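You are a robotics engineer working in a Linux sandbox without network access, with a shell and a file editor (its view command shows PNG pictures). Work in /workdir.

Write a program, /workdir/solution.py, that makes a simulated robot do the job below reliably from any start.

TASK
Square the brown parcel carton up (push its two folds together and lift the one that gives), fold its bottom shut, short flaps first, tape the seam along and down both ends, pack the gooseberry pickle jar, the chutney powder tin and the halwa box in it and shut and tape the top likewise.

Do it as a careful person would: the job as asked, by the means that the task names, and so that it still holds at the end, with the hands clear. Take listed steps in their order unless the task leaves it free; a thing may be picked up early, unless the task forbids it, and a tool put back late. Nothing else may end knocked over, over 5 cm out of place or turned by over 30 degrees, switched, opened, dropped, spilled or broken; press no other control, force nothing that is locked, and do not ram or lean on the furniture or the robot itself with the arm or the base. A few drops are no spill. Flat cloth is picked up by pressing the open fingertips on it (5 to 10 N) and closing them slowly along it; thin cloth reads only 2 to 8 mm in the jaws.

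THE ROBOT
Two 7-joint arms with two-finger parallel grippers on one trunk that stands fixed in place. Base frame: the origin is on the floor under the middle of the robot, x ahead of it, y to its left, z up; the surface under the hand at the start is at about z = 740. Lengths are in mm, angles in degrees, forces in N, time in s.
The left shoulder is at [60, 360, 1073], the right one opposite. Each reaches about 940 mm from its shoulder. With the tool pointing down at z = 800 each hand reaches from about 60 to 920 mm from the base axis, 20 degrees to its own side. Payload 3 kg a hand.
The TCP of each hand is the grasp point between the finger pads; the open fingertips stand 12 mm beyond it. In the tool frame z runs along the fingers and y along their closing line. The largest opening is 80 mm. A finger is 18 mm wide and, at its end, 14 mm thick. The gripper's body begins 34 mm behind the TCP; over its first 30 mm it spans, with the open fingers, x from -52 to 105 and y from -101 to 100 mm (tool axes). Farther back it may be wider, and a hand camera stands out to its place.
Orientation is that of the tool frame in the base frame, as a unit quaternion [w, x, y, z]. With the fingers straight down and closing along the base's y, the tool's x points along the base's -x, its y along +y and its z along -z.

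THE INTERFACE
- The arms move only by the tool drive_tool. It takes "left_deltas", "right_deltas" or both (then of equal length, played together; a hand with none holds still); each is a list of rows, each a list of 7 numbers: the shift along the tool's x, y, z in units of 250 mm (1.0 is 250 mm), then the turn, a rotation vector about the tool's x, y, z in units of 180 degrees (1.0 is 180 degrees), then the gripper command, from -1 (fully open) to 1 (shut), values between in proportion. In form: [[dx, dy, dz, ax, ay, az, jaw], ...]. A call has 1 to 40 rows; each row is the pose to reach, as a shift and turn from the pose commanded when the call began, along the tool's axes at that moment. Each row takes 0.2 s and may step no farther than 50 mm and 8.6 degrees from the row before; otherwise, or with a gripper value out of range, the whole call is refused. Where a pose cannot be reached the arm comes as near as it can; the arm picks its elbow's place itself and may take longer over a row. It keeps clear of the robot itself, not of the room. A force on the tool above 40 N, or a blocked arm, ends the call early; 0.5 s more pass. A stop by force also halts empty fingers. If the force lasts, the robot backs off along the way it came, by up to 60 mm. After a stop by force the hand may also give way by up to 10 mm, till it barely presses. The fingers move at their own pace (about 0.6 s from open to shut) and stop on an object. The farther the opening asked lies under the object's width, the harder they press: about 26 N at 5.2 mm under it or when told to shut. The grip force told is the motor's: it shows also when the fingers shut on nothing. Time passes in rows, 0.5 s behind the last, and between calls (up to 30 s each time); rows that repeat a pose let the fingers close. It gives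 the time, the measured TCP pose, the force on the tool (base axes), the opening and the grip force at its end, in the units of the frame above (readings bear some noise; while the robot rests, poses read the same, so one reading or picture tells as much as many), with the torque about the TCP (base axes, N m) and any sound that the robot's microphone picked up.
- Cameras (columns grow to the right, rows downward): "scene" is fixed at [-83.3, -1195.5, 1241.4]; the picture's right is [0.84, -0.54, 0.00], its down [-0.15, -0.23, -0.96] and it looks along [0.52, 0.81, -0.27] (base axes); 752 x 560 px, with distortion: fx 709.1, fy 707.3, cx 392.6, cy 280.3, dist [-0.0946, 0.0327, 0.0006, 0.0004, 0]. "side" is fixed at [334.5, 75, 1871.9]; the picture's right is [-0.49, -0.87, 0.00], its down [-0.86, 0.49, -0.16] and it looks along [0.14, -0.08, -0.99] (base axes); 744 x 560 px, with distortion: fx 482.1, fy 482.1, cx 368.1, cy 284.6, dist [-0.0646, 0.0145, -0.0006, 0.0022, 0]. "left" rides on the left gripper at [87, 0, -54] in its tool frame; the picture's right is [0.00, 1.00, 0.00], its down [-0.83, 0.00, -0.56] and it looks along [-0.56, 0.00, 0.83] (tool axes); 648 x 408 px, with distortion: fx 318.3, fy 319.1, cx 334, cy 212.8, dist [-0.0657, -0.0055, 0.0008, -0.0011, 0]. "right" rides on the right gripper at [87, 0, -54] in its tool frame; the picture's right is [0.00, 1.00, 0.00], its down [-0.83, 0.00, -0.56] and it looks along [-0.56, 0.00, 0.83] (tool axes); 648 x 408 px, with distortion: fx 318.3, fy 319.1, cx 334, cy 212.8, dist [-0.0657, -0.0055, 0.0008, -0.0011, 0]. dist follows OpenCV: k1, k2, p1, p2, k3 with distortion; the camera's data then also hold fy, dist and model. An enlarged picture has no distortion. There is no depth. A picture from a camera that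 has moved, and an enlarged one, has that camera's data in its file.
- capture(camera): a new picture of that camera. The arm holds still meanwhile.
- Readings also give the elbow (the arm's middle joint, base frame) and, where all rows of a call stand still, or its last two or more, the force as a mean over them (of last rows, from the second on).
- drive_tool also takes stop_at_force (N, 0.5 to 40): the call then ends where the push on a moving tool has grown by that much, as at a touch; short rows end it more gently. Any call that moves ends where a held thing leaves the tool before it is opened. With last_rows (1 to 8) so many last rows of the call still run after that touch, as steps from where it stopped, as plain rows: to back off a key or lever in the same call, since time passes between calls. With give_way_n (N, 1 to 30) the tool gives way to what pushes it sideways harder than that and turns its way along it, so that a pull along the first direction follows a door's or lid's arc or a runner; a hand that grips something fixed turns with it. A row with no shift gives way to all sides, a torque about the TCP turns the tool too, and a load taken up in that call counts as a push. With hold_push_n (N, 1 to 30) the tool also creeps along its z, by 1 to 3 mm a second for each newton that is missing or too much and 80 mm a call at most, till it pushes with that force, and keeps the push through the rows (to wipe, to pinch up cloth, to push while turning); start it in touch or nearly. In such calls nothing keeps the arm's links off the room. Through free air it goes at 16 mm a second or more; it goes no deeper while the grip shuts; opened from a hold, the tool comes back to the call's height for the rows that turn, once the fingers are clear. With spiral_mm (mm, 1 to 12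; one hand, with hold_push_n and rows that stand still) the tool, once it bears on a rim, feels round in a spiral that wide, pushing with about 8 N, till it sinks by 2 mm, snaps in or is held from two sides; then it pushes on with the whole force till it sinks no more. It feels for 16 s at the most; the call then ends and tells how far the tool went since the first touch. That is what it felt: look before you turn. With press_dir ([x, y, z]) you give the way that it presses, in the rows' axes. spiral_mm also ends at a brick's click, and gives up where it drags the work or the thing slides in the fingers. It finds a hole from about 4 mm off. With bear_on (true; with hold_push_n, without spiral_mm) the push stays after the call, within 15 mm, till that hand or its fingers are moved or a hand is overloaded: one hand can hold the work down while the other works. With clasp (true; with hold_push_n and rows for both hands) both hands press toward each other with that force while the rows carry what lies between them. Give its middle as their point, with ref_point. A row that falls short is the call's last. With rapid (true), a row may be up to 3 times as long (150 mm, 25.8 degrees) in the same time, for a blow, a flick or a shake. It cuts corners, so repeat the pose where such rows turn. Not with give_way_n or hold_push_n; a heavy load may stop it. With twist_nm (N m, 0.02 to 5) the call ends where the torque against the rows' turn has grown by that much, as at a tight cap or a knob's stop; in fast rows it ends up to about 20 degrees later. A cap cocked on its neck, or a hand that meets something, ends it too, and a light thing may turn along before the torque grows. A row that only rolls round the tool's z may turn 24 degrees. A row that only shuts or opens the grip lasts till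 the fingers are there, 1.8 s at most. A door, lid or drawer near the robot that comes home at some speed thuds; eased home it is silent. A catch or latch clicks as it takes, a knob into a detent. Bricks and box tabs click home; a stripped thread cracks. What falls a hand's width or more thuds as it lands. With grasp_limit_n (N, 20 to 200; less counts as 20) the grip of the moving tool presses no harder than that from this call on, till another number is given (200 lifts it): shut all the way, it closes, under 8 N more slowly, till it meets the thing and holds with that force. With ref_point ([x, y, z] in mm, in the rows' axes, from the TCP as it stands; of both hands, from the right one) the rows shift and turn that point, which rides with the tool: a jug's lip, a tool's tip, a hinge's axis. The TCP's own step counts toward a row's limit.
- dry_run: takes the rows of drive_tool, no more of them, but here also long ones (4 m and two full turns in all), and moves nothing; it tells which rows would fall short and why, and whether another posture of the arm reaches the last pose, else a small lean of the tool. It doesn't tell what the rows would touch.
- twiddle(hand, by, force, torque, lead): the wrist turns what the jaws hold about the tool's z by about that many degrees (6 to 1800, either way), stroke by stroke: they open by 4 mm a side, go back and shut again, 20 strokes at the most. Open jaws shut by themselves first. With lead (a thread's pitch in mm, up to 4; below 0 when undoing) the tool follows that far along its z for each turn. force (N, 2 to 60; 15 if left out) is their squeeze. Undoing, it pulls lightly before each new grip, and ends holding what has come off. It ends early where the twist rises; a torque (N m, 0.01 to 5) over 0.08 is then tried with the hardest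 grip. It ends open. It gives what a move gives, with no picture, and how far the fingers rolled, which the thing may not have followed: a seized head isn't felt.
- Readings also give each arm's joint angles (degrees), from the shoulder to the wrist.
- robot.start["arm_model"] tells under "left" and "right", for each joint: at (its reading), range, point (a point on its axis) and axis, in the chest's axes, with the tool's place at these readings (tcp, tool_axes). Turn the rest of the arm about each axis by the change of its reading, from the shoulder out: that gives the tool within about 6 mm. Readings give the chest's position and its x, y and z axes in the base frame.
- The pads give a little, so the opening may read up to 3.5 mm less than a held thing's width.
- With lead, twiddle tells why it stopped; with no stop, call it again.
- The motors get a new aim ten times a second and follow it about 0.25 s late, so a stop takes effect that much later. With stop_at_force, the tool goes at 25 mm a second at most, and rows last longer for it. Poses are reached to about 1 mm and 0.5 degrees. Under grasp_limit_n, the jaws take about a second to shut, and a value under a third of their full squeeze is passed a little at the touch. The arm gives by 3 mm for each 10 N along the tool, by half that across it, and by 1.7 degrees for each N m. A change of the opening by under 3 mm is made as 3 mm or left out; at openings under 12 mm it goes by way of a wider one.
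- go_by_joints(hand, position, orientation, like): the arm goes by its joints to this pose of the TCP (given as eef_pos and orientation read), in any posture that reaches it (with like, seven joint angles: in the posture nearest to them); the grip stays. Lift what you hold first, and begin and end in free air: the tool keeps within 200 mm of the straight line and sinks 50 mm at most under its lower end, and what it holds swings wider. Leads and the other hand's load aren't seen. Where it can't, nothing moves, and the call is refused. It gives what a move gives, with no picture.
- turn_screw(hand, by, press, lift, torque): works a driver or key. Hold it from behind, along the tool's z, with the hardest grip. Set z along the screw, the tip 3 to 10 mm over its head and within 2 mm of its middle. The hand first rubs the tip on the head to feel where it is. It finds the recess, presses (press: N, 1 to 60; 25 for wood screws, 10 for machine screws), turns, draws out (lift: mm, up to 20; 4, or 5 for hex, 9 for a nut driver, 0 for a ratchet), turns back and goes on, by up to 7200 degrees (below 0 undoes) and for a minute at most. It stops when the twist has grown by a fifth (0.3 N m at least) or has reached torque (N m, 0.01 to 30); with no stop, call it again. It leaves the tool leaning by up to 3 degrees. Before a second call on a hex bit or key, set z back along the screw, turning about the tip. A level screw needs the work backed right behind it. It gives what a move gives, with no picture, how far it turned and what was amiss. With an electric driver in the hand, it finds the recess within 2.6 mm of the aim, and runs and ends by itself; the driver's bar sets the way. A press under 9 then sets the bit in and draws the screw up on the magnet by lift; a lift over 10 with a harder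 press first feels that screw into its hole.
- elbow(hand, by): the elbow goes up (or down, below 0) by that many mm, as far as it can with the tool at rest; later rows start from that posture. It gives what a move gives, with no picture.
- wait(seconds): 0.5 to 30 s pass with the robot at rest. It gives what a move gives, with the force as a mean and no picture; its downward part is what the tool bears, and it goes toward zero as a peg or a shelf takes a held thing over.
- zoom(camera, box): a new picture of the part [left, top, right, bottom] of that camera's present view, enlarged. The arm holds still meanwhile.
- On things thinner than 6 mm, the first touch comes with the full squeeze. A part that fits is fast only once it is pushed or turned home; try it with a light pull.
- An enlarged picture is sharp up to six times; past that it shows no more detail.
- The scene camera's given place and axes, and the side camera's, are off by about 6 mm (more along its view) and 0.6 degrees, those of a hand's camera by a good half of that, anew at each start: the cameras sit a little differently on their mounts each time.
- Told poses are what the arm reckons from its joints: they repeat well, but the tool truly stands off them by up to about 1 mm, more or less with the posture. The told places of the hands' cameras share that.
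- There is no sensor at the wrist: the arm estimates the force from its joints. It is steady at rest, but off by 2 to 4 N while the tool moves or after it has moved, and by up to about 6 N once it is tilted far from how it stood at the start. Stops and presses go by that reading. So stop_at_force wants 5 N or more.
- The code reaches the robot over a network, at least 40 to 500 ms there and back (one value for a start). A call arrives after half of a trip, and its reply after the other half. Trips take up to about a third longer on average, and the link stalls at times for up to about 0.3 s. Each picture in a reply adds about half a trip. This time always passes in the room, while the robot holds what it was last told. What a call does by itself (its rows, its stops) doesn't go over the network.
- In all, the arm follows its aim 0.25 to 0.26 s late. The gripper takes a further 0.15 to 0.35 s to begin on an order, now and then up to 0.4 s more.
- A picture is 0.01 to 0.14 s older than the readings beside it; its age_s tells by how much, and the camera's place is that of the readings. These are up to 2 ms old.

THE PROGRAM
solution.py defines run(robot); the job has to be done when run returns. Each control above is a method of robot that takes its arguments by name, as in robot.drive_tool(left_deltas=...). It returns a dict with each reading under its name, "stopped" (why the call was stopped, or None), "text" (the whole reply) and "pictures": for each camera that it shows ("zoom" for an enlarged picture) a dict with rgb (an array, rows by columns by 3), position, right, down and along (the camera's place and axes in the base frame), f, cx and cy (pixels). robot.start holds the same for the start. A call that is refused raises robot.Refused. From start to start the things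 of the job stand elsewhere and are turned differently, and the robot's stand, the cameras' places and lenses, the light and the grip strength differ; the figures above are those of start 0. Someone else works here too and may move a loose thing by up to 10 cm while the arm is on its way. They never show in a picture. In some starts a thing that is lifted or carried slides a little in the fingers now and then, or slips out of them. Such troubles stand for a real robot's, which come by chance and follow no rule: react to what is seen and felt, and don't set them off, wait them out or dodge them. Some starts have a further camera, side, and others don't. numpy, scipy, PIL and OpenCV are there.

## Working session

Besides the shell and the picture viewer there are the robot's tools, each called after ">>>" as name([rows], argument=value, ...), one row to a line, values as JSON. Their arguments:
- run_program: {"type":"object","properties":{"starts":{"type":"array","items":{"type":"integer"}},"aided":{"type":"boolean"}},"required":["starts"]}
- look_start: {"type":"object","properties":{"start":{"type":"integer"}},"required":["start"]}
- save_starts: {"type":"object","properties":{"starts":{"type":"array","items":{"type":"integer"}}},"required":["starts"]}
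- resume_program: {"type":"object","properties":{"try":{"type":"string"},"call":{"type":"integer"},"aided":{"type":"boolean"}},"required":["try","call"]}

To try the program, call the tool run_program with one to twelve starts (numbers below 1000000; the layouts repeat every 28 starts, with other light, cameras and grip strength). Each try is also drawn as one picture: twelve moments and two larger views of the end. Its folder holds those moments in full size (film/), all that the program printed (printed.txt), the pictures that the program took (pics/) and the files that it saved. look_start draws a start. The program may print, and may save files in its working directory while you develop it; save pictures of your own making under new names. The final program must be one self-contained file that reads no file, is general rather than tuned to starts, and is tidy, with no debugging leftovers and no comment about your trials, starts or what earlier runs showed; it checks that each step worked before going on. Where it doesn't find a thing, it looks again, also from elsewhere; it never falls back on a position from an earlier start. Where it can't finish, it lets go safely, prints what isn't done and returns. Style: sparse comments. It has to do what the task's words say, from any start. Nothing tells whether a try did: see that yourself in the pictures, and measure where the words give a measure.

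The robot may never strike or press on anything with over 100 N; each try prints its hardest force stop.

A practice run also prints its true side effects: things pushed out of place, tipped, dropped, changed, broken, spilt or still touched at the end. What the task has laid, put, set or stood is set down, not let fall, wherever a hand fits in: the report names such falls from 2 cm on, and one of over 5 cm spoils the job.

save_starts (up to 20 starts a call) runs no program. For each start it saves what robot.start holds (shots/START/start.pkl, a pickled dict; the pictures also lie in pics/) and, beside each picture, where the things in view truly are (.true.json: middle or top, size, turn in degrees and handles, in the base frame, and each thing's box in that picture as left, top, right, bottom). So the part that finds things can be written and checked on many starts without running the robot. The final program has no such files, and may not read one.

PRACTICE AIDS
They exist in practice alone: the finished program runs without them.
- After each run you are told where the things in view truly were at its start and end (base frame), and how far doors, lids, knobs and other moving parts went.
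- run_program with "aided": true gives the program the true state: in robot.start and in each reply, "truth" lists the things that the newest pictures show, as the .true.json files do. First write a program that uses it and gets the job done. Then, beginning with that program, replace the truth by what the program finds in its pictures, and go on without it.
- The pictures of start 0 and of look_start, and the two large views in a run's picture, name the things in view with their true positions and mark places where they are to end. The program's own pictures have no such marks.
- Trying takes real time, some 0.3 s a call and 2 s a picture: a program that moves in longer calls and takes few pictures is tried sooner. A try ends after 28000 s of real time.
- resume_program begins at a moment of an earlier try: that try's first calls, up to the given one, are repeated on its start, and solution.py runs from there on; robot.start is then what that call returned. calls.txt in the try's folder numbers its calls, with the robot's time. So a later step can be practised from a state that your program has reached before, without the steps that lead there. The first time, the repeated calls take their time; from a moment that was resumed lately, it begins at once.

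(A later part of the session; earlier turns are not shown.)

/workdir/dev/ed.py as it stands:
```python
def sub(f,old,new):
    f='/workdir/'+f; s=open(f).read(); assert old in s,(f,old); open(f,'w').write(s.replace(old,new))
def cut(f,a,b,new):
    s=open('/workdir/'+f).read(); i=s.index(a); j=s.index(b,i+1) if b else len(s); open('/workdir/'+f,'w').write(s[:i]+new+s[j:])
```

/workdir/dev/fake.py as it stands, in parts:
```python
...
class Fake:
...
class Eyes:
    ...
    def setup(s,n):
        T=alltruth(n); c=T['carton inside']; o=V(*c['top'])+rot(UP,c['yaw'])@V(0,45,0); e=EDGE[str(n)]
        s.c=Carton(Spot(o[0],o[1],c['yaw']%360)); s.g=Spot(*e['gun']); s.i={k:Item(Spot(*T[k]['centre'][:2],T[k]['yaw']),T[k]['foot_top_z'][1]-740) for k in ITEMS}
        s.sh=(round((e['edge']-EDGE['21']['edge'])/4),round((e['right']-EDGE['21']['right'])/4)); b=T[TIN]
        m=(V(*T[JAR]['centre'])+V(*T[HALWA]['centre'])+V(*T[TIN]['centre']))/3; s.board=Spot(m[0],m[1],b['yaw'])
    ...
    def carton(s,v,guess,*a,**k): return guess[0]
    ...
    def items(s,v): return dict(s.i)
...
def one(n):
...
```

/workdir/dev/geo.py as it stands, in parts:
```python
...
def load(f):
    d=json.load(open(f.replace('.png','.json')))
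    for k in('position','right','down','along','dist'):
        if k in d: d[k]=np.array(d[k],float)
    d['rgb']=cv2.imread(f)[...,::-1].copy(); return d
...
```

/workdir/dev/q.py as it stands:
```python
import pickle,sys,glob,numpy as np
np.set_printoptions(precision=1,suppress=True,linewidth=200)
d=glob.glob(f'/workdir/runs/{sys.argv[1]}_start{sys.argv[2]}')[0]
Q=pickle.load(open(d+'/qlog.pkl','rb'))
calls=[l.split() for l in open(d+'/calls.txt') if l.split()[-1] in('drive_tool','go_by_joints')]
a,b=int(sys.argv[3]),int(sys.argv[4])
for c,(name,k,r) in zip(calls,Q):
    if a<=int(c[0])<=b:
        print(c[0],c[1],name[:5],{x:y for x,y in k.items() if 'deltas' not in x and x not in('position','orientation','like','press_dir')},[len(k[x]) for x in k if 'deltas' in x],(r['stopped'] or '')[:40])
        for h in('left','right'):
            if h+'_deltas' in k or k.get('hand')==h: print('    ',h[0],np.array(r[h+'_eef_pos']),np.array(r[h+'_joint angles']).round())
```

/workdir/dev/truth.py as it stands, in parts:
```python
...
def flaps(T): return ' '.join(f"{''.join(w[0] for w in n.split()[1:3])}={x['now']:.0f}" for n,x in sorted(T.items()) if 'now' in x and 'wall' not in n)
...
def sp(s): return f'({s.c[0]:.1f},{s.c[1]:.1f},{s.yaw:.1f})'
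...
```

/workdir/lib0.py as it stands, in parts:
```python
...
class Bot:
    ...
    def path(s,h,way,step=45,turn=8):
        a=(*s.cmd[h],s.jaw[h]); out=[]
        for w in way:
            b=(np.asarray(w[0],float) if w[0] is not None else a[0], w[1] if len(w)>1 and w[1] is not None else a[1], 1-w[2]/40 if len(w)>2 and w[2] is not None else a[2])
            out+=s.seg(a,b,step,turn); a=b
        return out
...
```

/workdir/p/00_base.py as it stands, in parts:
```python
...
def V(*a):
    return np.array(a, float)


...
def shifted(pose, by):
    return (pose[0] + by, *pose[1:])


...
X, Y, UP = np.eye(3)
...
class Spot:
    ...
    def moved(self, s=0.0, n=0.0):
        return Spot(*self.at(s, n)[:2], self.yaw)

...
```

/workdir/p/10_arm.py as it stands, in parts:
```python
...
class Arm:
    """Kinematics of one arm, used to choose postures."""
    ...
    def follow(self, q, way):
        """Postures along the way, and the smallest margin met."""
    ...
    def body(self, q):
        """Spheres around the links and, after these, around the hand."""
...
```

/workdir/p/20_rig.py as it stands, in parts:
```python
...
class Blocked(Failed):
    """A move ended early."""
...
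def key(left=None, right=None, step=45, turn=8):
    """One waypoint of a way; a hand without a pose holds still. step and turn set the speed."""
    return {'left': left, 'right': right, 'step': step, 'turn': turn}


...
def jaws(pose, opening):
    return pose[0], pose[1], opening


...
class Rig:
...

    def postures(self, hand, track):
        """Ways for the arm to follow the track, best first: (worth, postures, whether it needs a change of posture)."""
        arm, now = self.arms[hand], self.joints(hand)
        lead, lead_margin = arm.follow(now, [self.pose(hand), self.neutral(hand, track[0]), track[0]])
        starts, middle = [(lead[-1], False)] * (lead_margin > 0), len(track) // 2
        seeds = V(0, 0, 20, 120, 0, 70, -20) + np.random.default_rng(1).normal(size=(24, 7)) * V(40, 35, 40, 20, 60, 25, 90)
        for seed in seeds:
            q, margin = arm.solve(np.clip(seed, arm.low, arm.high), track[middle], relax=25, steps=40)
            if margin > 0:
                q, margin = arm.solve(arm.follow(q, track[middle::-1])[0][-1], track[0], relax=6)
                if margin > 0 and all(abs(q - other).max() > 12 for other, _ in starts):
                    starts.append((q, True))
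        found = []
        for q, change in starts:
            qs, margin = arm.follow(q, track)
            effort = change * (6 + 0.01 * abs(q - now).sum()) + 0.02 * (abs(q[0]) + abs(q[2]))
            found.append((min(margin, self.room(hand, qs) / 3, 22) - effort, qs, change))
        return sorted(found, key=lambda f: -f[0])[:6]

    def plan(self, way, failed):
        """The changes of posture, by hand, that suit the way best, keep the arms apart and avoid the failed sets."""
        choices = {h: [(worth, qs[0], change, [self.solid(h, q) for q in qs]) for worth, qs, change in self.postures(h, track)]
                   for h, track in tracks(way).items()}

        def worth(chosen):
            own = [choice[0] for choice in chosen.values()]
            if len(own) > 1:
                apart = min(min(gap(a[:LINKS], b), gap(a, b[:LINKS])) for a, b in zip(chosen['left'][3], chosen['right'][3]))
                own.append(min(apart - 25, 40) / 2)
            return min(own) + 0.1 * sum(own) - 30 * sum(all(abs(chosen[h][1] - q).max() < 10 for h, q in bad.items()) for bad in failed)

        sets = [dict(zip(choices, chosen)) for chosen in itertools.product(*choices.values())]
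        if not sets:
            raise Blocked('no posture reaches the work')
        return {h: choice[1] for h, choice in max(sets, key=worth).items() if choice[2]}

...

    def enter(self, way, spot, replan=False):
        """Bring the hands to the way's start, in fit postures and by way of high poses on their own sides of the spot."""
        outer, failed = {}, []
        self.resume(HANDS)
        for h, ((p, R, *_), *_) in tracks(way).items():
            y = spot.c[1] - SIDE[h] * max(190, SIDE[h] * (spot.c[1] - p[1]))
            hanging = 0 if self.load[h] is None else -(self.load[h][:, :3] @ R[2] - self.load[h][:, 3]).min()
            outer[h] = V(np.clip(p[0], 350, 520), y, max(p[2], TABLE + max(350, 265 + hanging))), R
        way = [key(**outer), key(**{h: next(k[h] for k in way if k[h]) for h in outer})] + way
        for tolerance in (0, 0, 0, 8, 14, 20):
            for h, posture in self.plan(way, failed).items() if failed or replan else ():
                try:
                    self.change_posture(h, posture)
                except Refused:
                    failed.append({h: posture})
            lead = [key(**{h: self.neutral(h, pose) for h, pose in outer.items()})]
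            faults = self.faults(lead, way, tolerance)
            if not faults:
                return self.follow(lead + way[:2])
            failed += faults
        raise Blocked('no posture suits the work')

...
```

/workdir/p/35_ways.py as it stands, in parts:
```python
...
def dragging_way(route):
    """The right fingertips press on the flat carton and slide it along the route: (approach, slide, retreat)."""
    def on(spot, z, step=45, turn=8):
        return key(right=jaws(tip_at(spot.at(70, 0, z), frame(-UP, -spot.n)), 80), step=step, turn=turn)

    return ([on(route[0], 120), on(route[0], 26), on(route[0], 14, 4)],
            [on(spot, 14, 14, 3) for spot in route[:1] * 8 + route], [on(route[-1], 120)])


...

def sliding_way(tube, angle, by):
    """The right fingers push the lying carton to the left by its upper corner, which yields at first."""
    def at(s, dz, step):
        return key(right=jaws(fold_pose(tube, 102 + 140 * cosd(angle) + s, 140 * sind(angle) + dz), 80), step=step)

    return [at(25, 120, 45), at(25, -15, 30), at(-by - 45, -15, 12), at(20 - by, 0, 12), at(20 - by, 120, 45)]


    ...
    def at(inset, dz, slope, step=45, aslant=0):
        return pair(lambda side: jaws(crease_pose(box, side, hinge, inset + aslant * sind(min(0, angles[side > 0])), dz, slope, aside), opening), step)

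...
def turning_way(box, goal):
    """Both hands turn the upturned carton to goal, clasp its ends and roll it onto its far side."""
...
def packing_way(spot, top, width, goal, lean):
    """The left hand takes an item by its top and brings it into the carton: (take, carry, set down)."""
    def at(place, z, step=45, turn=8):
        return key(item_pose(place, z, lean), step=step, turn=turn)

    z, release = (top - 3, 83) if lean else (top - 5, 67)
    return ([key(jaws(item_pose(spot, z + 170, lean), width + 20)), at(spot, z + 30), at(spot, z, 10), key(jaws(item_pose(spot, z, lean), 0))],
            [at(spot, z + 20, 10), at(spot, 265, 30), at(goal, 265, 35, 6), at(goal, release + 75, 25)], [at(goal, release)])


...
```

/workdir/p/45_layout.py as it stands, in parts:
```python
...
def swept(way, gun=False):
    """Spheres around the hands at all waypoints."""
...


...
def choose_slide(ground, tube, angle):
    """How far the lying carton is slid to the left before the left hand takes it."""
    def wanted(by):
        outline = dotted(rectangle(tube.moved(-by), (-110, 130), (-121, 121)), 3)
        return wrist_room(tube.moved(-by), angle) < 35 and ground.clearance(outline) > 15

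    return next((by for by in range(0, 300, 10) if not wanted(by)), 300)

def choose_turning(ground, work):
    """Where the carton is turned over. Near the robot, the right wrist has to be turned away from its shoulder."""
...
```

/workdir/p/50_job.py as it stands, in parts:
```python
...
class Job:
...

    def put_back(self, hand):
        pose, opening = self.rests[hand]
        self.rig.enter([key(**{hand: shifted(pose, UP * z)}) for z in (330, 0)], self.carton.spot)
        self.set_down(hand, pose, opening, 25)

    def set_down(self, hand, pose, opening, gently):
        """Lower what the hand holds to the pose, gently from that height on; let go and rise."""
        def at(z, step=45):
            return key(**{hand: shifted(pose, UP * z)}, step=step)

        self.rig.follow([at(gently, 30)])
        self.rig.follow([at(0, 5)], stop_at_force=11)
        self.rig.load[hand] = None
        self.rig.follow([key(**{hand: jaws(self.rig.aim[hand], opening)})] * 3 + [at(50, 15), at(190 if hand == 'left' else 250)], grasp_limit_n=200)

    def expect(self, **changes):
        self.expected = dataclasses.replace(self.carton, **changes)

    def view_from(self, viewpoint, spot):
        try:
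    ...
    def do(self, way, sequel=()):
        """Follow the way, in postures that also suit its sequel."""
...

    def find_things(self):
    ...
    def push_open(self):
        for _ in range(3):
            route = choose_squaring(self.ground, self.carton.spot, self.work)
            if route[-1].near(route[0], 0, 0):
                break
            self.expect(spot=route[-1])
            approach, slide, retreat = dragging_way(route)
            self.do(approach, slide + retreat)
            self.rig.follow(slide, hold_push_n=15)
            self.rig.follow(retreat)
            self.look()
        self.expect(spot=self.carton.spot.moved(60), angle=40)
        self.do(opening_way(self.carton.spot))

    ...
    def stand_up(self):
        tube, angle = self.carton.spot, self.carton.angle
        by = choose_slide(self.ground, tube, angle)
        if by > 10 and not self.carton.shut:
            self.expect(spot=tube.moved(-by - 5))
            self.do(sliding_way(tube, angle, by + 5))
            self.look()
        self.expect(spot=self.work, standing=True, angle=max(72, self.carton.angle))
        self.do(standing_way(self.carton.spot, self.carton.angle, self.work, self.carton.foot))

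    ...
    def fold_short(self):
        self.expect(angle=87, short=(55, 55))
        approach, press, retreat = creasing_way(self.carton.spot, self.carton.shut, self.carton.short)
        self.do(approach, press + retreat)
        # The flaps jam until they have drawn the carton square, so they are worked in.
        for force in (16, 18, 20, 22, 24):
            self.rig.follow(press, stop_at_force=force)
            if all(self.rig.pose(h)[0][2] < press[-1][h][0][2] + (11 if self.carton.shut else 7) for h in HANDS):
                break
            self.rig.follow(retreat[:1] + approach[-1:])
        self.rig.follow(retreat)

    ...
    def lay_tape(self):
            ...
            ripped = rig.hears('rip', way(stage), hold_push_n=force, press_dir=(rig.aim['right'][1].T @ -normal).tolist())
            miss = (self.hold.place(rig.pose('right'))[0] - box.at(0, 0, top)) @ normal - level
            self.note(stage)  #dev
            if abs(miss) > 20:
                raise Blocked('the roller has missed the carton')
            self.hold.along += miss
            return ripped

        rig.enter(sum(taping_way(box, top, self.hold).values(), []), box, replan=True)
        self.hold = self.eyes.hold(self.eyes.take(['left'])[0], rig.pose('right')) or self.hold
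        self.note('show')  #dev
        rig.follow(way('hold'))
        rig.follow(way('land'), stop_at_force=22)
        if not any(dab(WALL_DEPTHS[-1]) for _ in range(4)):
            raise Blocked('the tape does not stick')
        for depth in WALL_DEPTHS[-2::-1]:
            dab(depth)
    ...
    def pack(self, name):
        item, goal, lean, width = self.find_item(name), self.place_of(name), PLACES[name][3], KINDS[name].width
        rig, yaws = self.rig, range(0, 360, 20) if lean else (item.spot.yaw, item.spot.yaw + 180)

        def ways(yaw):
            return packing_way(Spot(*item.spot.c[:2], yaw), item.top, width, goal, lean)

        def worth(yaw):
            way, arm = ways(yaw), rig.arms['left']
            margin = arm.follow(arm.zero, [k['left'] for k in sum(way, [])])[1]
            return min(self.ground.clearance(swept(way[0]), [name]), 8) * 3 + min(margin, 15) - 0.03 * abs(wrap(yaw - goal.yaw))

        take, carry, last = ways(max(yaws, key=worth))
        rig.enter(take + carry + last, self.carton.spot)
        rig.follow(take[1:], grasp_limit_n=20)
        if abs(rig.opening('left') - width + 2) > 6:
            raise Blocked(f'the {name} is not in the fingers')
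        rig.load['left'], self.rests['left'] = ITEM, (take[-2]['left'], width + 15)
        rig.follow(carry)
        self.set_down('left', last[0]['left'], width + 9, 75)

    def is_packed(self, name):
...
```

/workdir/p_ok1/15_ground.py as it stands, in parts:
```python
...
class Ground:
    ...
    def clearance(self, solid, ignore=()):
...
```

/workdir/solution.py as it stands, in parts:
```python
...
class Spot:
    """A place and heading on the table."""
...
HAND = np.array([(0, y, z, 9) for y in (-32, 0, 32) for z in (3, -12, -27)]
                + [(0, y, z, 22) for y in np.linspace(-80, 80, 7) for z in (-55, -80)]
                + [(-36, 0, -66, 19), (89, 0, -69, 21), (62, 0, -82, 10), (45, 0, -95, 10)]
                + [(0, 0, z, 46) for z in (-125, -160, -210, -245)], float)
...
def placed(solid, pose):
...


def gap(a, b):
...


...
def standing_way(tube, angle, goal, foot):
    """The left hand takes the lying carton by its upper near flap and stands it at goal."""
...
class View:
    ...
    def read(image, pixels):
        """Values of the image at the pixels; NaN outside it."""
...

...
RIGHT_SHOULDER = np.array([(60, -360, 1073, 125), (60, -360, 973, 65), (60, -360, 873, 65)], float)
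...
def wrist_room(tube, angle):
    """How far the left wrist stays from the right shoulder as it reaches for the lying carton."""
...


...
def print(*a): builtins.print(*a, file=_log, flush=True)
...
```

```bash
cd /workdir && sed -n '/^== 7/,/^== 9/p' runs/103_start62/log.txt | cut -c1-420; python3 dev/q.py 103 62 150 186 | cut -c1-130; sed -n '/^== 11/,/^== 12/p' runs/103_start80/log.txt | cut -c1-250;  sed -n '/^== 15/,$p' runs/103_start80/log.txt | cut -c1-250
```

```text
== 7 turn the carton over #144 t377 real453
  #153 fit (500.2,-220.4,265.1) th93 ly s0/0 l0/1 q0.98 from(-1.9,0.2,-2.1) err(1.8,-0.4,0.1) true th87 ly fb=90 ft=1 lb=90 lt=0 rb=90 rt=-0
== 8 stand the carton on its bottom #153 t414 real491
   #157 dry left hand would fall short: row 9, 10, 11 (row 9: the arm would meet the other arm; short by 32.0 mm and 0.0 degrees; another posture of the arm reaches the last pose)
   #158 t423 go_by left 0 L[-2.1 -1.1 -0.4] 26 R[-1.4 -0.7  0.4] 26   q[ 17. -28.  42. 149. -57.  30.  11.]
   #159 dry left hand would fall short: row 9, 10 (row 9: the arm would meet the other arm; short by 28.0 mm and 0.0 degrees; another posture of the arm reaches the last pose)
   #160 t425 go_by left 0 L[-2.8 -0.4 -0.2] 26 R[-1.6 -0.1  0.1] 26   q[ 39. -22.  22. 148. -68.  39.  18.]
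   #161 dry left hand would fall short: row 9, 10 (row 9: the arm would meet the other arm; short by 28.0 mm and 0.0 degrees; another posture of the arm reaches the last pose)
   #162 t428 go_by left 0 L[-2.4  0.1  0.8] 26 R[-1.8 -0.4  0.1] 26   q[ 62. -20.   1. 147. -74.  46.  20.]
   #163 dry left hand would fall short: row 9, 10 (row 9: the arm would meet the other arm; short by 26.0 mm and 0.0 degrees; another posture of the arm reaches the last pose)
   #164 t430 go_by left 0 L[-1.9 -1.3  0.5] 26 R[-1.9 -0.7  0.4] 26   q[ 86. -21. -20. 146. -79.  54.  22.]
   #165 dry left hand would fall short: row 9, 10 (row 9: the arm would meet the other arm; short by 24.0 mm and 0.0 degrees; another posture of the arm reaches the last pose)
   #166 t434 go_by left 0 L[ 0.  -1.9  0.6] 26 R[-1.6  0.1  1. ] 26   q[ 12. -29.  11. 139. -34.  52. -19.]
   #167 t437 go_by left 0 L[-1.  -0.1 -0.2] 26 R[-1.5  1.2  1.2] 26   q[-10. -60.  75. 152.  27.  19. -48.]
   #168 dry left hand would fall short: row 9, 10 (row 9: the arm would meet the other arm; short by 27.0 mm and 0.0 degrees; another posture of the arm reaches the last pose)
Interrupted: no posture suits the work
  #175 fit (472.6,-211.5,250.9) th88 up s18/9 l3/17 q0.41 from(-57.7,9.0,-14.9) err(-4.6,-28.8,-14.1) true th87 ly fb=90 ft=1 lt=0 rb=90 rt=-0
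  #175 fit (500.3,-220.1,265.1) th93 ly s1/1 l0/2 q0.99 from(0.3,-0.1,0.0) err(1.5,-0.4,0.1) true th87 ly fb=90 ft=1 lt=0 rb=90 rt=-0
  #187 fit (501.2,-159.2,236.0) th92 up s1/1 l2/1 q1.00 from(1.3,-0.6,0.0) err(-2.5,-0.8,0.1) true th87 up bt=1 ft=0 lt=0 rt=-0
== 9 spread the top flaps #187 t474 real549
150 412.4 drive {} [31, 31] 
     l [ 416.3  -33.5 1215.7] [  9.  -7.  36. 104.   4.  82. -46.]
     r [ 417.8 -413.2 1216.3] [ -23.  -36.   11.  131.    6.   85. -105.]
154 416.1 drive {} [1] 
     r [ 419.8 -450.8 1217.1] [ -26.  -34.    8.  130.    5.   85. -109.]
155 417.7 drive {} [4] 
     r [ 379.2 -580.2 1216.5] [ -31.  -31.   -3.  127.   -2.   84. -123.]
156 419.4 drive {} [4] 
     r [ 299.5 -700.1 1216.5] [ -36.  -27.  -15.  123.   -7.   83. -138.]
158 422.7 go_by {'hand': 'left'} [] 
     l [ 350.7  -26.8 1089.8] [ 17. -28.  42. 149. -57.  30.  11.]
160 425.3 go_by {'hand': 'left'} [] 
     l [ 350.4  -26.9 1089.9] [ 39. -22.  22. 148. -68.  39.  18.]
162 427.9 go_by {'hand': 'left'} [] 
     l [ 350.7  -27.5 1089.5] [ 62. -20.   1. 147. -74.  46.  20.]
164 430.4 go_by {'hand': 'left'} [] 
     l [ 350.5  -27.6 1090. ] [ 86. -21. -20. 146. -79.  54.  22.]
166 434.4 go_by {'hand': 'left'} [] 
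     l [ 506.3  235.8 1186.8] [ 12. -29.  11. 139. -34.  52. -19.]
167 437.2 go_by {'hand': 'left'} [] 
     l [ 351.   -27.1 1089.3] [-10. -60.  75. 152.  27.  19. -48.]
169 439.6 drive {} [4, 4] 
     l [ 350.9  -27.3 1089.5] [-10. -60.  75. 152.  27.  19. -48.]
     r [ 299.5 -700.  1216.5] [ -36.  -27.  -15.  123.   -7.   83. -138.]
170 440.7 drive {} [1, 1] 
     l [ 350.9  -27.3 1089.5] [-10. -60.  75. 152.  27.  19. -48.]
     r [ 299.5 -700.  1216.5] [ -36.  -27.  -15.  123.   -7.   83. -138.]
172 444.1 drive {} [11, 11] 
     l [ 415.9   30.8 1216.1] [-18. -24.  50. 112.  18.  84. -62.]
     r [ 417.5 -349.5 1216.7] [ -24.  -39.   18.  131.   11.   86. -100.]
176 448.9 drive {} [3] 
     r [ 420.5 -450.6 1217. ] [ -28.  -34.   10.  130.    6.   84. -110.]
177 450.6 drive {} [4] 
     r [ 380.3 -580.2 1216.5] [ -32.  -31.   -2.  128.   -1.   83. -124.]
178 452.3 drive {} [4] 
     r [ 299.7 -700.  1216.5] [ -38.  -27.  -13.  124.   -6.   82. -139.]
180 456.4 drive {} [13] 
     l [ 346.4 -204.  1020.2] [-35. -56.  98. 124.   7.  24. -21.]
181 467.8 drive {} [40] 
     l [ 566.9 -188.   921.5] [-106.  -53.  139.   72.   34.   67.  -93.]
182 469.2 drive {} [3] 
     l [ 597.8 -142.9  982.2] [-108.  -48.  136.   73.   33.   72.  -97.]
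184 472.6 drive {} [11, 11] 
     l [ 417.1   29.1 1216.5] [-75.  24. 128. 111. -18.  85. -32.]
     r [ 417.5 -350.2 1216.1] [ -26.  -39.   19.  131.   12.   86. -101.]
== 11 pack the gooseberry pickle jar #178 t422 real503
   #185 MOVED halwa box by[17. 10.  0.] to[ 574. -118.  776.] [744.0, 808.0]
  #186 fit (579.7,-141.8,224.2) th92 up s2/1 l-57/-54 q0.98 from(-1.3,-15.2,2.8) err(0.9,-1.6,-0.0) true th87 up bt=-55 ft=-53 lt=1 rt=0
item goose 0.95 0.73 0.0
  #193 goose ('(627.5,261.1,0.1)', np.int64(76)) ('(4.6,0.7,-157.9)', 76.0)
   #204 MOVED gooseberry by[-100. -434.   -1.] to[ 532. -174.  781.] [747.0, 815.0]
  #205 fit (579.9,-141.9,224.3) th92 up s2/1 l-57/-55 q0.98 from(0.0,-0.2,-0.1) err(1.0,-1.4,0.1) true th87 up bt=-55 ft=-53 lt=1 rt=0
inside goose 1.0
== 12 pack the chutney powder tin #205 t481 real557
== 15 tape the top #248 t579 real674
   #252 MOVED blue tape  by[ 313. -383. -385.] to[ 662. -510.  769.] [740.0, 798.0]
gun 0.9025378823280334 0.8983050847457628
  #252 gun (661.5,-510.0,-6.1) (-0.5,-0.1,-0.1)
   #255 t600 go_by left 0 L[0.6 1.8 2.2] 30 R[ 0.8 -0.8 -2.9] 22   q[  26.  -14.    1.  117.   36.   82. -101.]
   #256 dry left hand would fall short: row 15, 16, 17, 18, 19, 20, 21, 22, 23 (row 15: the arm would meet the other arm; short by 11.0 mm and 0.0 degrees; another posture of the arm reaches the last pose)
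   #257 t604 go_by left 0 L[-0.6  2.5  2.2] 30 R[ 0.6 -0.9 -2.9] 22   q[ 56. -16. -26. 118.  29.  77. -96.]
   #258 dry left hand would fall short: row 15, 16, 17, 18, 19, 20, 21, 22, 23 (row 15: the arm would meet the other arm; short by 11.0 mm and 0.0 degrees; another posture of the arm reaches the last pose)
   #259 t608 go_by left 0 L[-0.3  2.   1.4] 30 R[-0.1 -1.2 -2.2] 22   q[ 68. -18. -36. 118.  26.  76. -94.]
   #260 dry left hand would fall short: row 15, 16, 17, 18, 19, 20, 21, 22 (row 15: the arm would meet the other arm; short by 7.0 mm and 0.0 degrees; another posture of the arm reaches the last pose)
   #261 t612 go_by left 0 L[-1.   1.7  2.9] 30 R[-0.8  0.  -2.4] 22   q[ 86. -24. -49. 119.  18.  73. -87.]
   #262 dry left hand would fall short: row 15, 16, 17, 18, 19, 20, 21, 22, 23 (row 15: the arm would meet the other arm; short by 8.0 mm and 0.0 degrees; another posture of the arm reaches the last pose)
   #263 t618 go_by left 0 L[-0.4  1.5  3. ] 30 R[-1.   0.7 -2.5] 22   q[ -32.  -22.   49.  115.   50.   93. -111.]
   #264 dry left hand would fall short: row 15, 16, 17, 18, 19, 20, 21, 22, 23 (row 15: the arm would meet the other arm; short by 7.0 mm and 0.0 degrees; another posture of the arm reaches the last pose)
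   #267 MOVED blue tape  by[-307.  373.  313.] to[ 355. -137. 1082.] [918.0, 1247.0]
hold [ 18.6 180.9  -0.1] 225 302
Interrupted: a pose is out of reach
  #283 fit (580.1,-144.2,224.1) th92 up s85/83 l38/46 q0.97 from(-0.0,-0.0,0.1) err(1.1,-1.8,0.2) true th87 up bt=37 ft=45 lt=88 rt=88
   #292 MOVED blue tape  by[ 302. -371. -313.] to[ 657. -508.  769.] [740.0, 798.0]
gun 0.8601151704788208 0.9193548387096774
  #292 gun (656.6,-508.9,-6.3) (-0.4,-0.9,-0.3)
   #295 t690 go_by left 0 L[1.  0.8 1.8] 80 R[ 0.6  1.  -4.1] 22   q[  26.  -14.    1.  117.   36.   82. -101.]
   #296 t693 go_by right 0 L[1.6 1.5 1.9] 80 R[ 0.  -1.4 -3. ] 22   q[-49. -16.  23. 129.  42. 133.   2.]
   #300 MOVED blue tape  by[-304.  371.  316.] to[ 353. -137. 1085.] [921.0, 1249.0]
hold [ 18.  179.9   0.9] 219 318
   #305 t716 drive  3 L[ 0.9 -0.9  9.6] 54 R[ 0.1 -0.9 -1.3] 22 heard: rip 
   #307 t718 drive  3 L[ 0.6 -1.4  9.8] 53 R[ 0.4  0.3 -2.6] 22 heard: rip 
   #311 t724 drive  8 L[ 1.9 -3.1  8.1] 53 R[0.7 1.  5.3] 22 heard: rip 
   #313 t736 drive  40 L[-1.2  0.9  2.5] 53 R[ 2.1 -0.8  5. ] 22 heard: rip, rip, rip, rip, rip 
   #317 t746 drive  3 L[-1.2  4.  13. ] 53 R[-4.6 -3.7 -1.3] 22 heard: rip 
   #318 t747 drive  6 L[ 0.2  3.5 12.6] 53 R[-5.6 -6.2 -0.5] 22 heard: rip 
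   #319 t749 drive  7 L[ 0.2  3.6 12.8] 53 R[-5.1 -3.8  0.5] 22 heard: rip 
   #320 t753 drive  15 L[ 0.4  3.1 12. ] 53 R[-0.9  0.9 -2.8] 22 heard: snap 
  #331 fit (580.0,-145.3,223.8) th92 up s90/90 l90/85 q0.94 from(-0.8,-0.7,0.3) err(1.3,-1.7,0.3) true th87 up bt=90 ft=90 lt=90 rt=90
seam [0.8 0.7 0.7]
== end #336 t780 real965
```

```bash
cd /workdir && cat dev/fake.py | head -80; cat > dev/s22.py <<'E'
import sys; sys.path.insert(0,'.')
exec(open('solution.py').read().split('def freeze')[0])
t=Spot(500.3,-220.1,265.1)
w=standing_way(t,93,Spot(500,-160,236),87)
for k in w[:3]: print(k['left'][0].round(1))
print(wrist_room(t,93), [round(gap(placed(HAND,k['left']),RIGHT_SHOULDER)) for k in w[:3]])
E
python3 dev/s22.py; grep -h "dry " runs/09[7-9]_*/log.txt runs/10*/log.txt | wc -l; grep -c "dry " runs/097_*/log.txt runs/103*/log.txt
```

```text
import glob,pickle,json,sys
src=''.join(open(f).read() for f in sorted(glob.glob('/workdir/p/*.py')) if '40_' not in f)
exec(src); exec(open('/workdir/dev/truth.py').read().replace("_log = open('log.txt', 'w')","_log=sys.stdout"))
from multiprocessing import Pool
EDGE=json.load(open('/workdir/dev/edges.json')); G21=pickle.load(open('/workdir/runs/060_start21/state1.pkl','rb'))['job']['ground']['d']
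def alltruth(s):
    T={}
    for f in glob.glob(f'/workdir/shots/{s}/pics/*.true.json'): T.update(tdict(json.load(open(f))['things']))
    return T
class Fake:
    class Refused(Exception): pass
    def __init__(s,n):
        s.start=pickle.load(open(f'/workdir/shots/{n}/start.pkl','rb')); s.arms={h:Arm(s.start,h) for h in HANDS}
        s.q={h:V(*s.start[h+'_joint angles']) for h in HANDS}; s.cmd={h:s.arms[h].forward(s.q[h])[:2] for h in HANDS}; s.t=0; s.w=20; s.reset()
    def reset(s): s.m={h:99 for h in HANDS}; s.g=999; s.c=999; s.j=''; s.jg=999; s.tab=999; s.t0=s.t
    def reply(s):
        r={'stopped':None,'text':'heard: rip, snap','t':s.t}
        for h in HANDS:
            p,R=s.cmd[h]; x,y,z,w=Rotation.from_matrix(R).as_quat()
            r.update({h+'_eef_pos':p,h+'_orientation':[w,x,y,z],h+'_joint angles':s.q[h],h+'_grip_width':s.w,h+'_ft_force':[0,0,0]})
        return r
    def check(s,jump=False):
        B={h:s.job.rig.solid(h,s.q[h]) for h in HANDS}; g=gap(B['left'],B['right'])
        if jump: s.jg=min(s.jg,g)
        elif g<s.g: s.g=g; s.at=f'{s.cmd["left"][0].round()}{s.cmd["right"][0].round()}'
        for h in HANDS: s.c=min(s.c,s.job.ground.clearance((B[h] if h=="right" else s.arms[h].body(s.q[h]))[6:],s.ignore))
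    def drive_tool(s,**k):
        base=dict(s.cmd); rows={h:k[h+'_deltas'] for h in HANDS if h+'_deltas' in k}
        for i in range(len(next(iter(rows.values())))):
            for h in rows:
                r=np.array(rows[h][i]); p,R=base[h]; s.cmd[h]=(p+R@r[:3]*250,R@cv2.Rodrigues(r[3:6]*math.pi)[0])
                s.q[h],m=s.arms[h].solve(s.q[h],s.cmd[h],relax=1); s.m[h]=min(s.m[h],m)
            s.t+=.2
            if i%2==0: s.check()
        s.t+=.7; return s.reply()
    def dry_run(s,**k):
        q=dict(s.q); at=dict(s.cmd); rows={h:k[h+'_deltas'] for h in HANDS if h+'_deltas' in k}; out={}
        for i in range(len(next(iter(rows.values())))):
            for h in rows:
                r=np.array(rows[h][i]); p,R=s.cmd[h]; to=(p+R@r[:3]*250,R@cv2.Rodrigues(r[3:6]*math.pi)[0])
                for pose in between(at[h],to,row_count(at[h],to,45,8)):
                    q[h],m=s.arms[h].solve(q[h],pose,relax=1)
                    if m<.5: A=s.arms[h]; out.setdefault(h,f'{h} hand would fall short {i}j{np.minimum(q[h]-A.low,A.high-q[h]).argmin()+1}')
                at[h]=to
            a,b=[s.arms[h].body(q[h]) for h in HANDS]
            if min(gap(a[:LINKS],b),gap(a,b[:LINKS]))<15: out.setdefault('o',f'other arm {i}')
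        if out: s.j+='['+' '.join(v[0]+v.split()[-1] for v in out.values())+']'
        return {'text':' '.join(out.values())}
    def wait(s,seconds): s.t+=seconds; return s.reply()
    def go_by_joints(s,hand,position,orientation,like):
        q0=s.q[hand]; w,x,y,z=orientation; s.j+=hand[0]
        for t in np.linspace(0,1,12): s.q[hand]=q0+(V(*like)-q0)*t; s.check(True)
        s.cmd[hand]=(V(*position),Rotation.from_quat([x,y,z,w]).as_matrix()); s.t+=4; return s.reply()
class Eyes:
    def __init__(s,rig,ground): s.rig,s.ground=rig,ground
    def setup(s,n):
        T=alltruth(n); c=T['carton inside']; o=V(*c['top'])+rot(UP,c['yaw'])@V(0,45,0); e=EDGE[str(n)]
        s.c=Carton(Spot(o[0],o[1],c['yaw']%360)); s.g=Spot(*e['gun']); s.i={k:Item(Spot(*T[k]['centre'][:2],T[k]['yaw']),T[k]['foot_top_z'][1]-740) for k in ITEMS}
        s.sh=(round((e['edge']-EDGE['21']['edge'])/4),round((e['right']-EDGE['21']['right'])/4)); b=T[TIN]
        m=(V(*T[JAR]['centre'])+V(*T[HALWA]['centre'])+V(*T[TIN]['centre']))/3; s.board=Spot(m[0],m[1],b['yaw'])
    def take(s,hands=HANDS): return [None]*len(hands)
    def hold(s,*a): return None
    def seek_carton(s,*a): return s.c
    def fit_carton(s,v,guess,*a,**k): return guess,1
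    def carton(s,v,guess,*a,**k): return guess[0]
    def taped(s,*a): return True
    def inside(s,*a): return True
    def gun(s,v,about,reach,*a,**k): return s.g if reach>200 else about
    def items(s,v): return dict(s.i)
    def item(s,v,name,*a,**k): return s.i[name]
    def map_table(s,v,carton,gun,items):
        from scipy.ndimage import shift
        g=s.ground; mv=lambda f:shift(f,s.sh,order=0,mode='nearest'); g.table=mv(G21['table'])
        for k in('tall','high'): g.things[k]=G21['things'][k][0],mv(G21['things'][k][1])
        g.mark('gun',58,gun_outlines(gun)); g.mark('low',8,[rectangle(s.board,(-55,55),(-135,135))])
        for name,item in items.items(): g.mark(name,item.top,[KINDS[name].outline(item.spot)])
Job.note=lambda *a:None
def one(n):
    out=[]; r=Fake(n); job=Job(r); r.job=job; job.eyes.setup(n); r.ignore=[]
    global print
176
runs/097_start56/log.txt:1
runs/097_start57/log.txt:55
runs/097_start59/log.txt:1
runs/097_start60/log.txt:2
runs/097_start61/log.txt:1
runs/097_start62/log.txt:18
runs/097_start63/log.txt:2
runs/097_start68/log.txt:38
runs/097_start69/log.txt:8
runs/097_start77/log.txt:26
runs/097_start81/log.txt:5
runs/097_start82/log.txt:8
runs/103_start57/log.txt:0
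runs/103_start58/log.txt:0
runs/103_start62/log.txt:6
runs/103_start68/log.txt:0
runs/103_start77/log.txt:0
runs/103_start80/log.txt:5
```

```bash
cd /workdir && cat > dev/lib.py <<'E'
import glob
exec(''.join(open(f).read() for f in sorted(glob.glob('/workdir/p/*.py'))))
np.set_printoptions(suppress=True,linewidth=200,precision=1)
E
cat > dev/s22.py <<'E'
exec(open('/workdir/dev/lib.py').read())
import pickle
t=Spot(500.3,-220.1,265.1)
w=standing_way(t,93,Spot(500,-160,236),87)
for k in w[:3]: print(k['left'][0].round(1))
print(wrist_room(t,93), [round(gap(placed(HAND,k['left']),RIGHT_SHOULDER)) for k in w[:3]])
s=pickle.load(open('/workdir/runs/103_start62/state8.pkl','rb'))['start']
L,R=Arm(s,'left'),Arm(s,'right'); qr=V(-36,-27,-15,123,-7,83,-138)
outer=V(350,-27,1090),w[0]['left'][1]
for q0 in ([17,-28,42,149,-57,30,11],[86,-21,-20,146,-79,54,22],[-10,-60,75,152,27,19,-48],[-18,-24,50,112,18,84,-62],[9,-7,36,104,4,82,-46]):
    qs,m=L.follow(V(*q0),[outer]+[k['left'] for k in w[:3]])
    print(q0,round(m),[(round(gap(L.body(q),R.body(qr))),round(gap(L.body(q),RIGHT_SHOULDER))) for q in qs],qs[1].round(),qs[2].round())
E
python3 dev/s22.py; sed -n 80,120p dev/fake.py
```

```text
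[ 347.2 -203.3 1020.1]
[ 347.2 -203.3  890.1]
[ 402.  -208.   885.1]
28.05872006110451 [42, 28, 55]
[17, -28, 42, 149, -57, 30, 11] 25 [(221, 221), (45, 43), (24, 28), (50, 55)] [ 15.  28.  66. 117. -90.  72.  31.] [  25.   42.   54.  116. -103.   75.   42.]
[86, -21, -20, 146, -79, 54, 22] 28 [(221, 221), (44, 42), (24, 28), (50, 55)] [ 90.  14. -18. 118. -70.  49.  27.] [ 89.  28. -19. 116. -77.  43.  42.]
[-10, -60, 75, 152, 27, 19, -48] 22 [(184, 182), (40, 40), (24, 28), (50, 55)] [-34. -65.  97. 123.  25.  26. -33.] [-40. -73. 110. 122.  30.  17. -26.]
[-18, -24, 50, 112, 18, 84, -62] 22 [(182, 179), (38, 38), (24, 28), (50, 55)] [-34. -66.  97. 123.  27.  26. -34.] [-40. -73. 110. 122.  31.  18. -27.]
[9, -7, 36, 104, 4, 82, -46] 21 [(221, 221), (44, 42), (24, 28), (50, 55)] [-38. -45. 101. 123. -17.  25.  -3.] [-47. -58. 114. 123. -14.  15.   6.]
    global print
    print=lambda *a:None
    for i,(name,step,test) in enumerate(job.steps()):
        if i>LAST: break
        r.step=i; r.reset(); r.w=KINDS[name[9:]].width if 'pack' in name else 20; r.ignore=['gun'] if 'tape' in name else [name[9:]]; t=time.time(); c0=job.carton
        try: step(); job.look()
        except Failed as e: out.append(f'{n}  {name} FAILED {e} {r.j}'); break
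        try: test()
        except Failed as e: out.append(f'  {name} FAILED {e}'); break
        if i==1: out.append(f'{n}: flat{sp(c0.spot)} -> {sp(job.carton.spot.moved(-60))} work{sp(job.work)} edge {EDGE[str(n)]["edge"]:.0f}')
        bad=r.j.count('[')>BAD or min(r.m.values())<0 or r.g<(5 if 'long' in name else 12 if 'tape' in name else 30) or r.c<10 or r.jg<30
        if bad or VERB: out.append(f'  {i:2d} {name[:18]:18s} L{r.m["left"]:4.0f} R{r.m["right"]:4.0f} gap{r.g:4.0f} room{r.c:4.0f} jumps {r.j:5s} {r.jg:4.0f}  {r.at if r.g<35 else ""}')
    return '\n'.join(out)
if __name__=='__main__':
    VERB='-v' in sys.argv; BAD=0 if '-j' in sys.argv else 1; LAST=([int(a[2:]) for a in sys.argv if a.startswith('-l')] or [99])[0]
    N=[int(a) for a in sys.argv[1:] if a.isdigit()] or range(28)
    with Pool(2) as p:
        for o in p.imap(one,N): builtins.print(o,flush=True)
```

```bash
cd /workdir && cp -r p p_bak3 && cat > /tmp/e.py <<'E'
exec(open('dev/ed.py').read())
J,W,L,R='p/50_job.py','p/35_ways.py','p/45_layout.py','p/20_rig.py'
cut(J,"    def put_back(self, hand):","    def expect(",'''    def put_back(self, hand):
        pose, opening = self.rests[hand]
        above = [key(**{hand: shifted(pose, UP * z)}, step=30) for z in (330, 25, 0)]
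        self.rig.enter(above, self.carton.spot)
        self.rig.follow(above[1:2])
        self.lower(hand, pose)
        self.release(hand, opening)

    def lower(self, hand, pose):
        """Lower what the hand holds to the pose or till it touches, and tell whether it is down."""
        self.rig.follow([key(**{hand: pose}, step=5)], stop_at_force=11)
        return self.rig.pose(hand)[0][2] < pose[0][2] + 14

    def release(self, hand, opening):
        pose, self.rig.load[hand] = jaws(self.rig.aim[hand], opening), None
        self.rig.follow([key(**{hand: shifted(pose, UP * z)}, step=step) for z, step in ((0, 5),) * 3 + ((50, 15), (190 if hand == 'left' else 250, 45))],
                        grasp_limit_n=200)

''')
sub(J,'''        self.set_down('left', last[0]['left'], width + 9, 75)
''','''        if not any(self.lower('left', last[0]['left']) for _ in range(3)):
            raise Blocked(f'the {name} does not go down into the carton')
        self.release('left', width + 9)
''')
sub(W,'''    z, release = (top - 3, 83) if lean else (top - 5, 67)
''','''    # An upright hand goes in aslant, so that it passes the edges of the short flaps.
    z, release, over = (top - 3, 83, goal) if lean else (top - 5, 67, Spot(*goal.c[:2], goal.yaw - 16))
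''')
sub(W,"at(goal, 265, 35, 6), at(goal, release + 75, 25)]","at(over, 265, 35, 6), at(over, release + 75, 25)]")
# drag: touch first
sub(W,'''slide it along the route: (approach, slide, retreat)."""''','''slide it along the route: (approach, touch, slide, retreat)."""''')
sub(W,'''    return ([on(route[0], 120), on(route[0], 26), on(route[0], 14, 4)],
            [on(spot, 14, 14, 3) for spot in route[:1] * 8 + route], [on(route[-1], 120)])''','''    return ([on(route[0], 120), on(route[0], 22)], [on(route[0], 8, 1.5)],
            [on(spot, 12, 14, 3) for spot in route[:1] * 6 + route], [on(route[-1], 120)])''')
sub(J,'''            approach, slide, retreat = dragging_way(route)
            self.do(approach, slide + retreat)
''','''            approach, touch, slide, retreat = dragging_way(route)
            self.do(approach, slide + retreat)
            self.rig.follow(touch, stop_at_force=10)
''')
sub(J,"(11 if self.carton.shut else 7)","(15 if self.carton.shut else 7)")
# slide also when shut
sub(W,'''def sliding_way(tube, angle, by):
    """The right fingers push the lying carton to the left by its upper corner, which yields at first."""''','''def sliding_way(tube, angle, by, give):
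    """The right fingers push the lying carton to the left by its upper corner, which first yields by give."""''')
sub(W,"at(-by - 45, -15, 12)","at(-by - give, -15, 12)")
sub(J,'''        if by > 10 and not self.carton.shut:
            self.expect(spot=tube.moved(-by - 5))
            self.do(sliding_way(tube, angle, by + 5))''','''        if by > 10:
            self.expect(spot=tube.moved(-by))
            self.do(sliding_way(tube, angle, by, 2 if self.carton.shut else 45))''')
sub(L,'''        return wrist_room(tube.moved(-by), angle) < 35 and ground.clearance(outline) > 15

    return next((by for by in range(0, 300, 10) if not wanted(by)), 300)''','''        return wrist_room(tube.moved(-by), angle) < (45 if by else 35) and ground.clearance(outline) > 15

    return next((by for by in range(0, 300, 5) if not wanted(by)), 300)''')
# replan
sub(R,'''    def postures(self, hand, track):''','''    def postures(self, hand, track, afresh):''')
sub(R,"[(lead[-1], False)] * (lead_margin > 0), len","[(lead[-1], False)] * (lead_margin > 0 and not afresh), len")
sub(R,"    def plan(self, way, failed):","    def plan(self, way, failed, afresh):")
sub(R,"in self.postures(h, track)]","in self.postures(h, track, afresh)]")
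sub(R,"    def enter(self, way, spot, replan=False):","    def enter(self, way, spot, afresh=False):")
sub(R,"self.plan(way, failed).items() if failed or replan else ():","self.plan(way, failed, afresh and not failed).items() if failed or afresh else ():")
sub(J,"box, replan=True)","box, afresh=True)")
E
python3 /tmp/e.py && grep -n "press z\|hold_push_n=15" p/50_job.py; grep -h "hold_push_n': 15" -A1 <(python3 dev/q.py 103 57 17 36; python3 dev/q.py 103 62 17 46;python3 dev/q.py 103 80 17 36); export OMP_NUM_THREADS=1; time python3 dev/fake.py 2>&1 | grep -v "^[0-9]*: flat"
```

```text
136:            self.rig.follow(slide, hold_push_n=15)
21 33.8 drive {'hold_push_n': 15} [21] 
     r [ 439.9 -229.7  764.3] [ 17.  20.   1. 153.  -5.   7.  23.]
--
21 39.9 drive {'hold_push_n': 15} [21] 
     r [ 506.1 -228.6  764.5] [ 15.  25.   1. 142.  -2.  14.  26.]
--
31 65.1 drive {'hold_push_n': 15} [21] 
     r [ 506.8 -225.1  764.4] [ 12.  25.   3. 141.  -6.  14.  30.]
--
21 34.6 drive {'hold_push_n': 15} [21] 
     r [ 525.6 -219.2  763.6] [ 19.  27.  -2. 138.   1.  15.  25.]
  15 tape the top       L  19 R   7 gap  17 room   7 jumps lr     261  [ 423. -189.  877.][ 501.  -64. 1033.]
   7 turn the carton ov L  10 R  14 gap  84 room   8 jumps        999  
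  11 pack the gooseberr L  42 R  49 gap 115 room   8 jumps        999  
  11 pack the gooseberr L  28 R  47 gap  99 room   8 jumps        999  
   7 turn the carton ov L  24 R   5 gap  85 room  -7 jumps        999  
  11 pack the gooseberr L  29 R  53 gap 134 room   8 jumps        999  
  12 pack the chutney p L  28 R  51 gap  72 room  55 jumps [l37j7]l[l30j7]ll  326  
   7 turn the carton ov L  26 R  17 gap  28 room  31 jumps        999  [595. -47. 897.][ 531. -272.  897.]
   7 turn the carton ov L  24 R  13 gap  68 room   4 jumps [l23j2]l  176  
  10 pack the halwa box L  14 R  50 gap  68 room   6 jumps        999  
real	5m25.701s
user	10m44.086s
sys	0m0.228s
```

```bash
cd /workdir && cat > dev/s23.py <<'E'
import sys; sys.argv=['x']
exec(open('/workdir/dev/fake.py').read().split("def one(")[0])
print=builtins.print
for n in range(28):
    r=Fake(n); job=Job(r); r.job=job; r.ignore=[]; job.eyes.setup(n); job.find_things(); g,work=job.ground,job.work
    t=choose_turning(g,work); ly=t.moved(0,35)
    c=g.clearance(swept(turning_way(work,t)),['gun'])
    print(n,sp(work),sp(t),'room',round(c),'wrist',round(wrist_room(ly,90)),'slide',choose_slide(g,ly,90),flush=True)
    if c<8:
        for nn in (-40,-20,0,20):
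          for yaw in (251,257,263,269,275): print('   ',nn,yaw,[(round(g.clearance(swept(turning_way(work,s)),['gun'])),round(wrist_room(s.moved(0,35),90))) for s in (Spot(*work.at(a,nn)[:2],yaw) for a in (-10,20,50,80,110))])
E
python3 dev/s23.py
```

```text
0 (520.0,-110.0,230.4) (513.1,-149.7,263.0) room 26 wrist 116 slide 0
1 (460.0,-130.0,238.0) (408.6,-174.5,269.0) room 12 wrist 27 slide 20
2 (540.0,-170.0,228.8) (532.0,-209.5,257.0) room 8 wrist 106 slide 0
3 (490.0,-130.0,233.5) (476.3,-182.1,263.0) room 23 wrist 71 slide 0
4 (520.0,-80.0,230.4) (488.1,-118.5,263.0) room 28 wrist 133 slide 0
5 (520.0,-130.0,230.4) (503.5,-181.3,263.0) room 21 wrist 84 slide 0
6 (500.0,-160.0,236.0) (463.7,-213.9,263.0) room 26 wrist 38 slide 0
7 (520.0,-110.0,234.4) (465.9,-151.2,263.0) room 26 wrist 95 slide 0
8 (540.0,-90.0,228.8) (561.6,-95.6,263.0) room 23 wrist 186 slide 0
9 (530.0,-130.0,229.6) (503.1,-192.5,263.0) room 21 wrist 74 slide 0
10 (520.0,-130.0,230.4) (503.5,-181.3,263.0) room 21 wrist 84 slide 0
11 (520.0,-70.0,230.4) (497.7,-97.0,263.0) room 22 wrist 157 slide 0
12 (470.0,-170.0,236.5) (492.1,-136.6,263.0) room -7 wrist 118 slide 0
    -40 251 [(-34, 166), (-34, 137), (-30, 108), (-8, 78), (8, 49)]
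    -40 257 [(-26, 133), (-18, 105), (-8, 78), (5, 51), (12, 24)]
    -40 263 [(-26, 100), (-32, 72), (-14, 45), (12, 19), (26, -6)]
    -40 269 [(-36, 67), (-32, 39), (-18, 12), (9, -14), (26, -38)]
    -40 275 [(-33, 36), (-26, 8), (-2, -19), (19, -45), (36, -69)]
    -20 251 [(-34, 160), (-34, 131), (-30, 103), (-10, 76), (9, 46)]
    -20 257 [(-34, 127), (-33, 98), (-30, 70), (-9, 43), (9, 16)]
    -20 263 [(-19, 94), (-15, 65), (-6, 37), (9, 10), (17, -16)]
    -20 269 [(-31, 62), (-32, 33), (-18, 5), (8, -22), (26, -48)]
    -20 275 [(-36, 32), (-32, 3), (-13, -25), (15, -52), (30, -78)]
    0 251 [(-17, 155), (-26, 126), (-30, 97), (-6, 69), (12, 41)]
    0 257 [(-34, 122), (-34, 93), (-30, 64), (-18, 36), (9, 8)]
    0 263 [(-34, 89), (-31, 60), (-26, 32), (-6, 4), (12, -24)]
    0 269 [(-19, 58), (-18, 29), (-10, 0), (14, -28), (26, -55)]
    0 275 [(-35, 30), (-32, 1), (-18, -28), (12, -56), (27, -83)]
    20 251 [(-13, 151), (-17, 122), (-13, 92), (0, 64), (6, 35)]
    20 257 [(-18, 118), (-28, 89), (-30, 60), (-14, 31), (12, 2)]
    20 263 [(-34, 86), (-34, 57), (-30, 28), (-18, -1), (9, -29)]
    20 269 [(-34, 56), (-33, 27), (-18, -2), (-2, -31), (16, -59)]
    20 275 [(-19, 29), (-28, 0), (-10, -29), (15, -57), (26, -84)]
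13 (570.0,-140.0,227.0) (546.1,-165.6,263.0) room 24 wrist 120 slide 0
14 (510.0,-160.0,235.2) (497.9,-212.5,257.0) room 19 wrist 86 slide 0
15 (530.0,-70.0,229.6) (526.8,-73.8,263.0) room 22 wrist 189 slide 0
16 (490.0,-130.0,233.5) (469.2,-158.1,269.0) room 18 wrist 59 slide 0
17 (520.0,-130.0,234.4) (465.9,-171.2,263.0) room 14 wrist 77 slide 0
18 (490.0,-100.0,233.5) (476.3,-152.1,269.0) room 23 wrist 67 slide 0
19 (590.0,-110.0,226.0) (586.5,-113.6,263.0) room 39 wrist 185 slide 0
20 (580.0,-110.0,226.5) (580.7,-138.3,263.0) room 19 wrist 162 slide 0
21 (540.0,-70.0,228.8) (541.9,-98.2,263.0) room 22 wrist 174 slide 0
22 (540.0,-150.0,224.8) (539.9,-178.3,257.0) room 26 wrist 136 slide 0
23 (540.0,-150.0,228.8) (532.0,-189.5,263.0) room 24 wrist 93 slide 0
24 (570.0,-130.0,227.0) (560.8,-169.2,263.0) room 26 wrist 126 slide 0
25 (580.0,-120.0,226.5) (539.4,-191.8,269.0) room 18 wrist 69 slide 0
26 (550.0,-170.0,228.0) (531.4,-220.5,263.0) room 4 wrist 68 slide 0
    -40 251 [(-32, 199), (-8, 170), (-3, 142), (4, 114), (6, 86)]
    -40 257 [(-28, 166), (-17, 137), (-13, 109), (-7, 81), (12, 53)]
    -40 263 [(-17, 135), (-30, 106), (-30, 77), (-26, 49), (6, 21)]
    -40 269 [(-33, 105), (-34, 76), (-30, 47), (-13, 18), (17, -10)]
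    -40 275 [(-34, 79), (-33, 49), (-14, 20), (10, -9), (33, -37)]
    -20 251 [(-30, 194), (-5, 165), (-1, 136), (4, 107), (6, 79)]
    -20 257 [(-32, 162), (-13, 133), (-8, 104), (4, 75), (9, 47)]
    -20 263 [(-16, 131), (-17, 102), (-26, 73), (-10, 44), (16, 15)]
    -20 269 [(-17, 103), (-34, 73), (-30, 44), (-18, 15), (12, -14)]
    -20 275 [(-34, 78), (-34, 48), (-26, 19), (-5, -10), (24, -39)]
    0 251 [(-15, 190), (-5, 161), (2, 132), (5, 103), (10, 74)]
    0 257 [(-32, 159), (-8, 129), (3, 100), (4, 71), (8, 42)]
    0 263 [(-32, 129), (-11, 99), (-12, 70), (4, 40), (12, 11)]
    0 269 [(-16, 102), (-17, 72), (-30, 43), (-10, 13), (12, -16)]
    0 275 [(-17, 79), (-34, 49), (-30, 20), (-11, -9), (17, -37)]
    20 251 [(-3, 188), (2, 158), (7, 128), (11, 99), (12, 70)]
    20 257 [(-15, 157), (-5, 127), (5, 97), (4, 68), (10, 39)]
    20 263 [(-32, 128), (-9, 98), (4, 68), (4, 39), (10, 10)]
    20 269 [(-32, 102), (-12, 73), (-12, 43), (2, 14), (18, -15)]
    20 275 [(-17, 81), (-28, 52), (-30, 23), (-9, -5), (21, -33)]
27 (520.0,-110.0,230.4) (532.2,-126.6,263.0) room 24 wrist 145 slide 0
```

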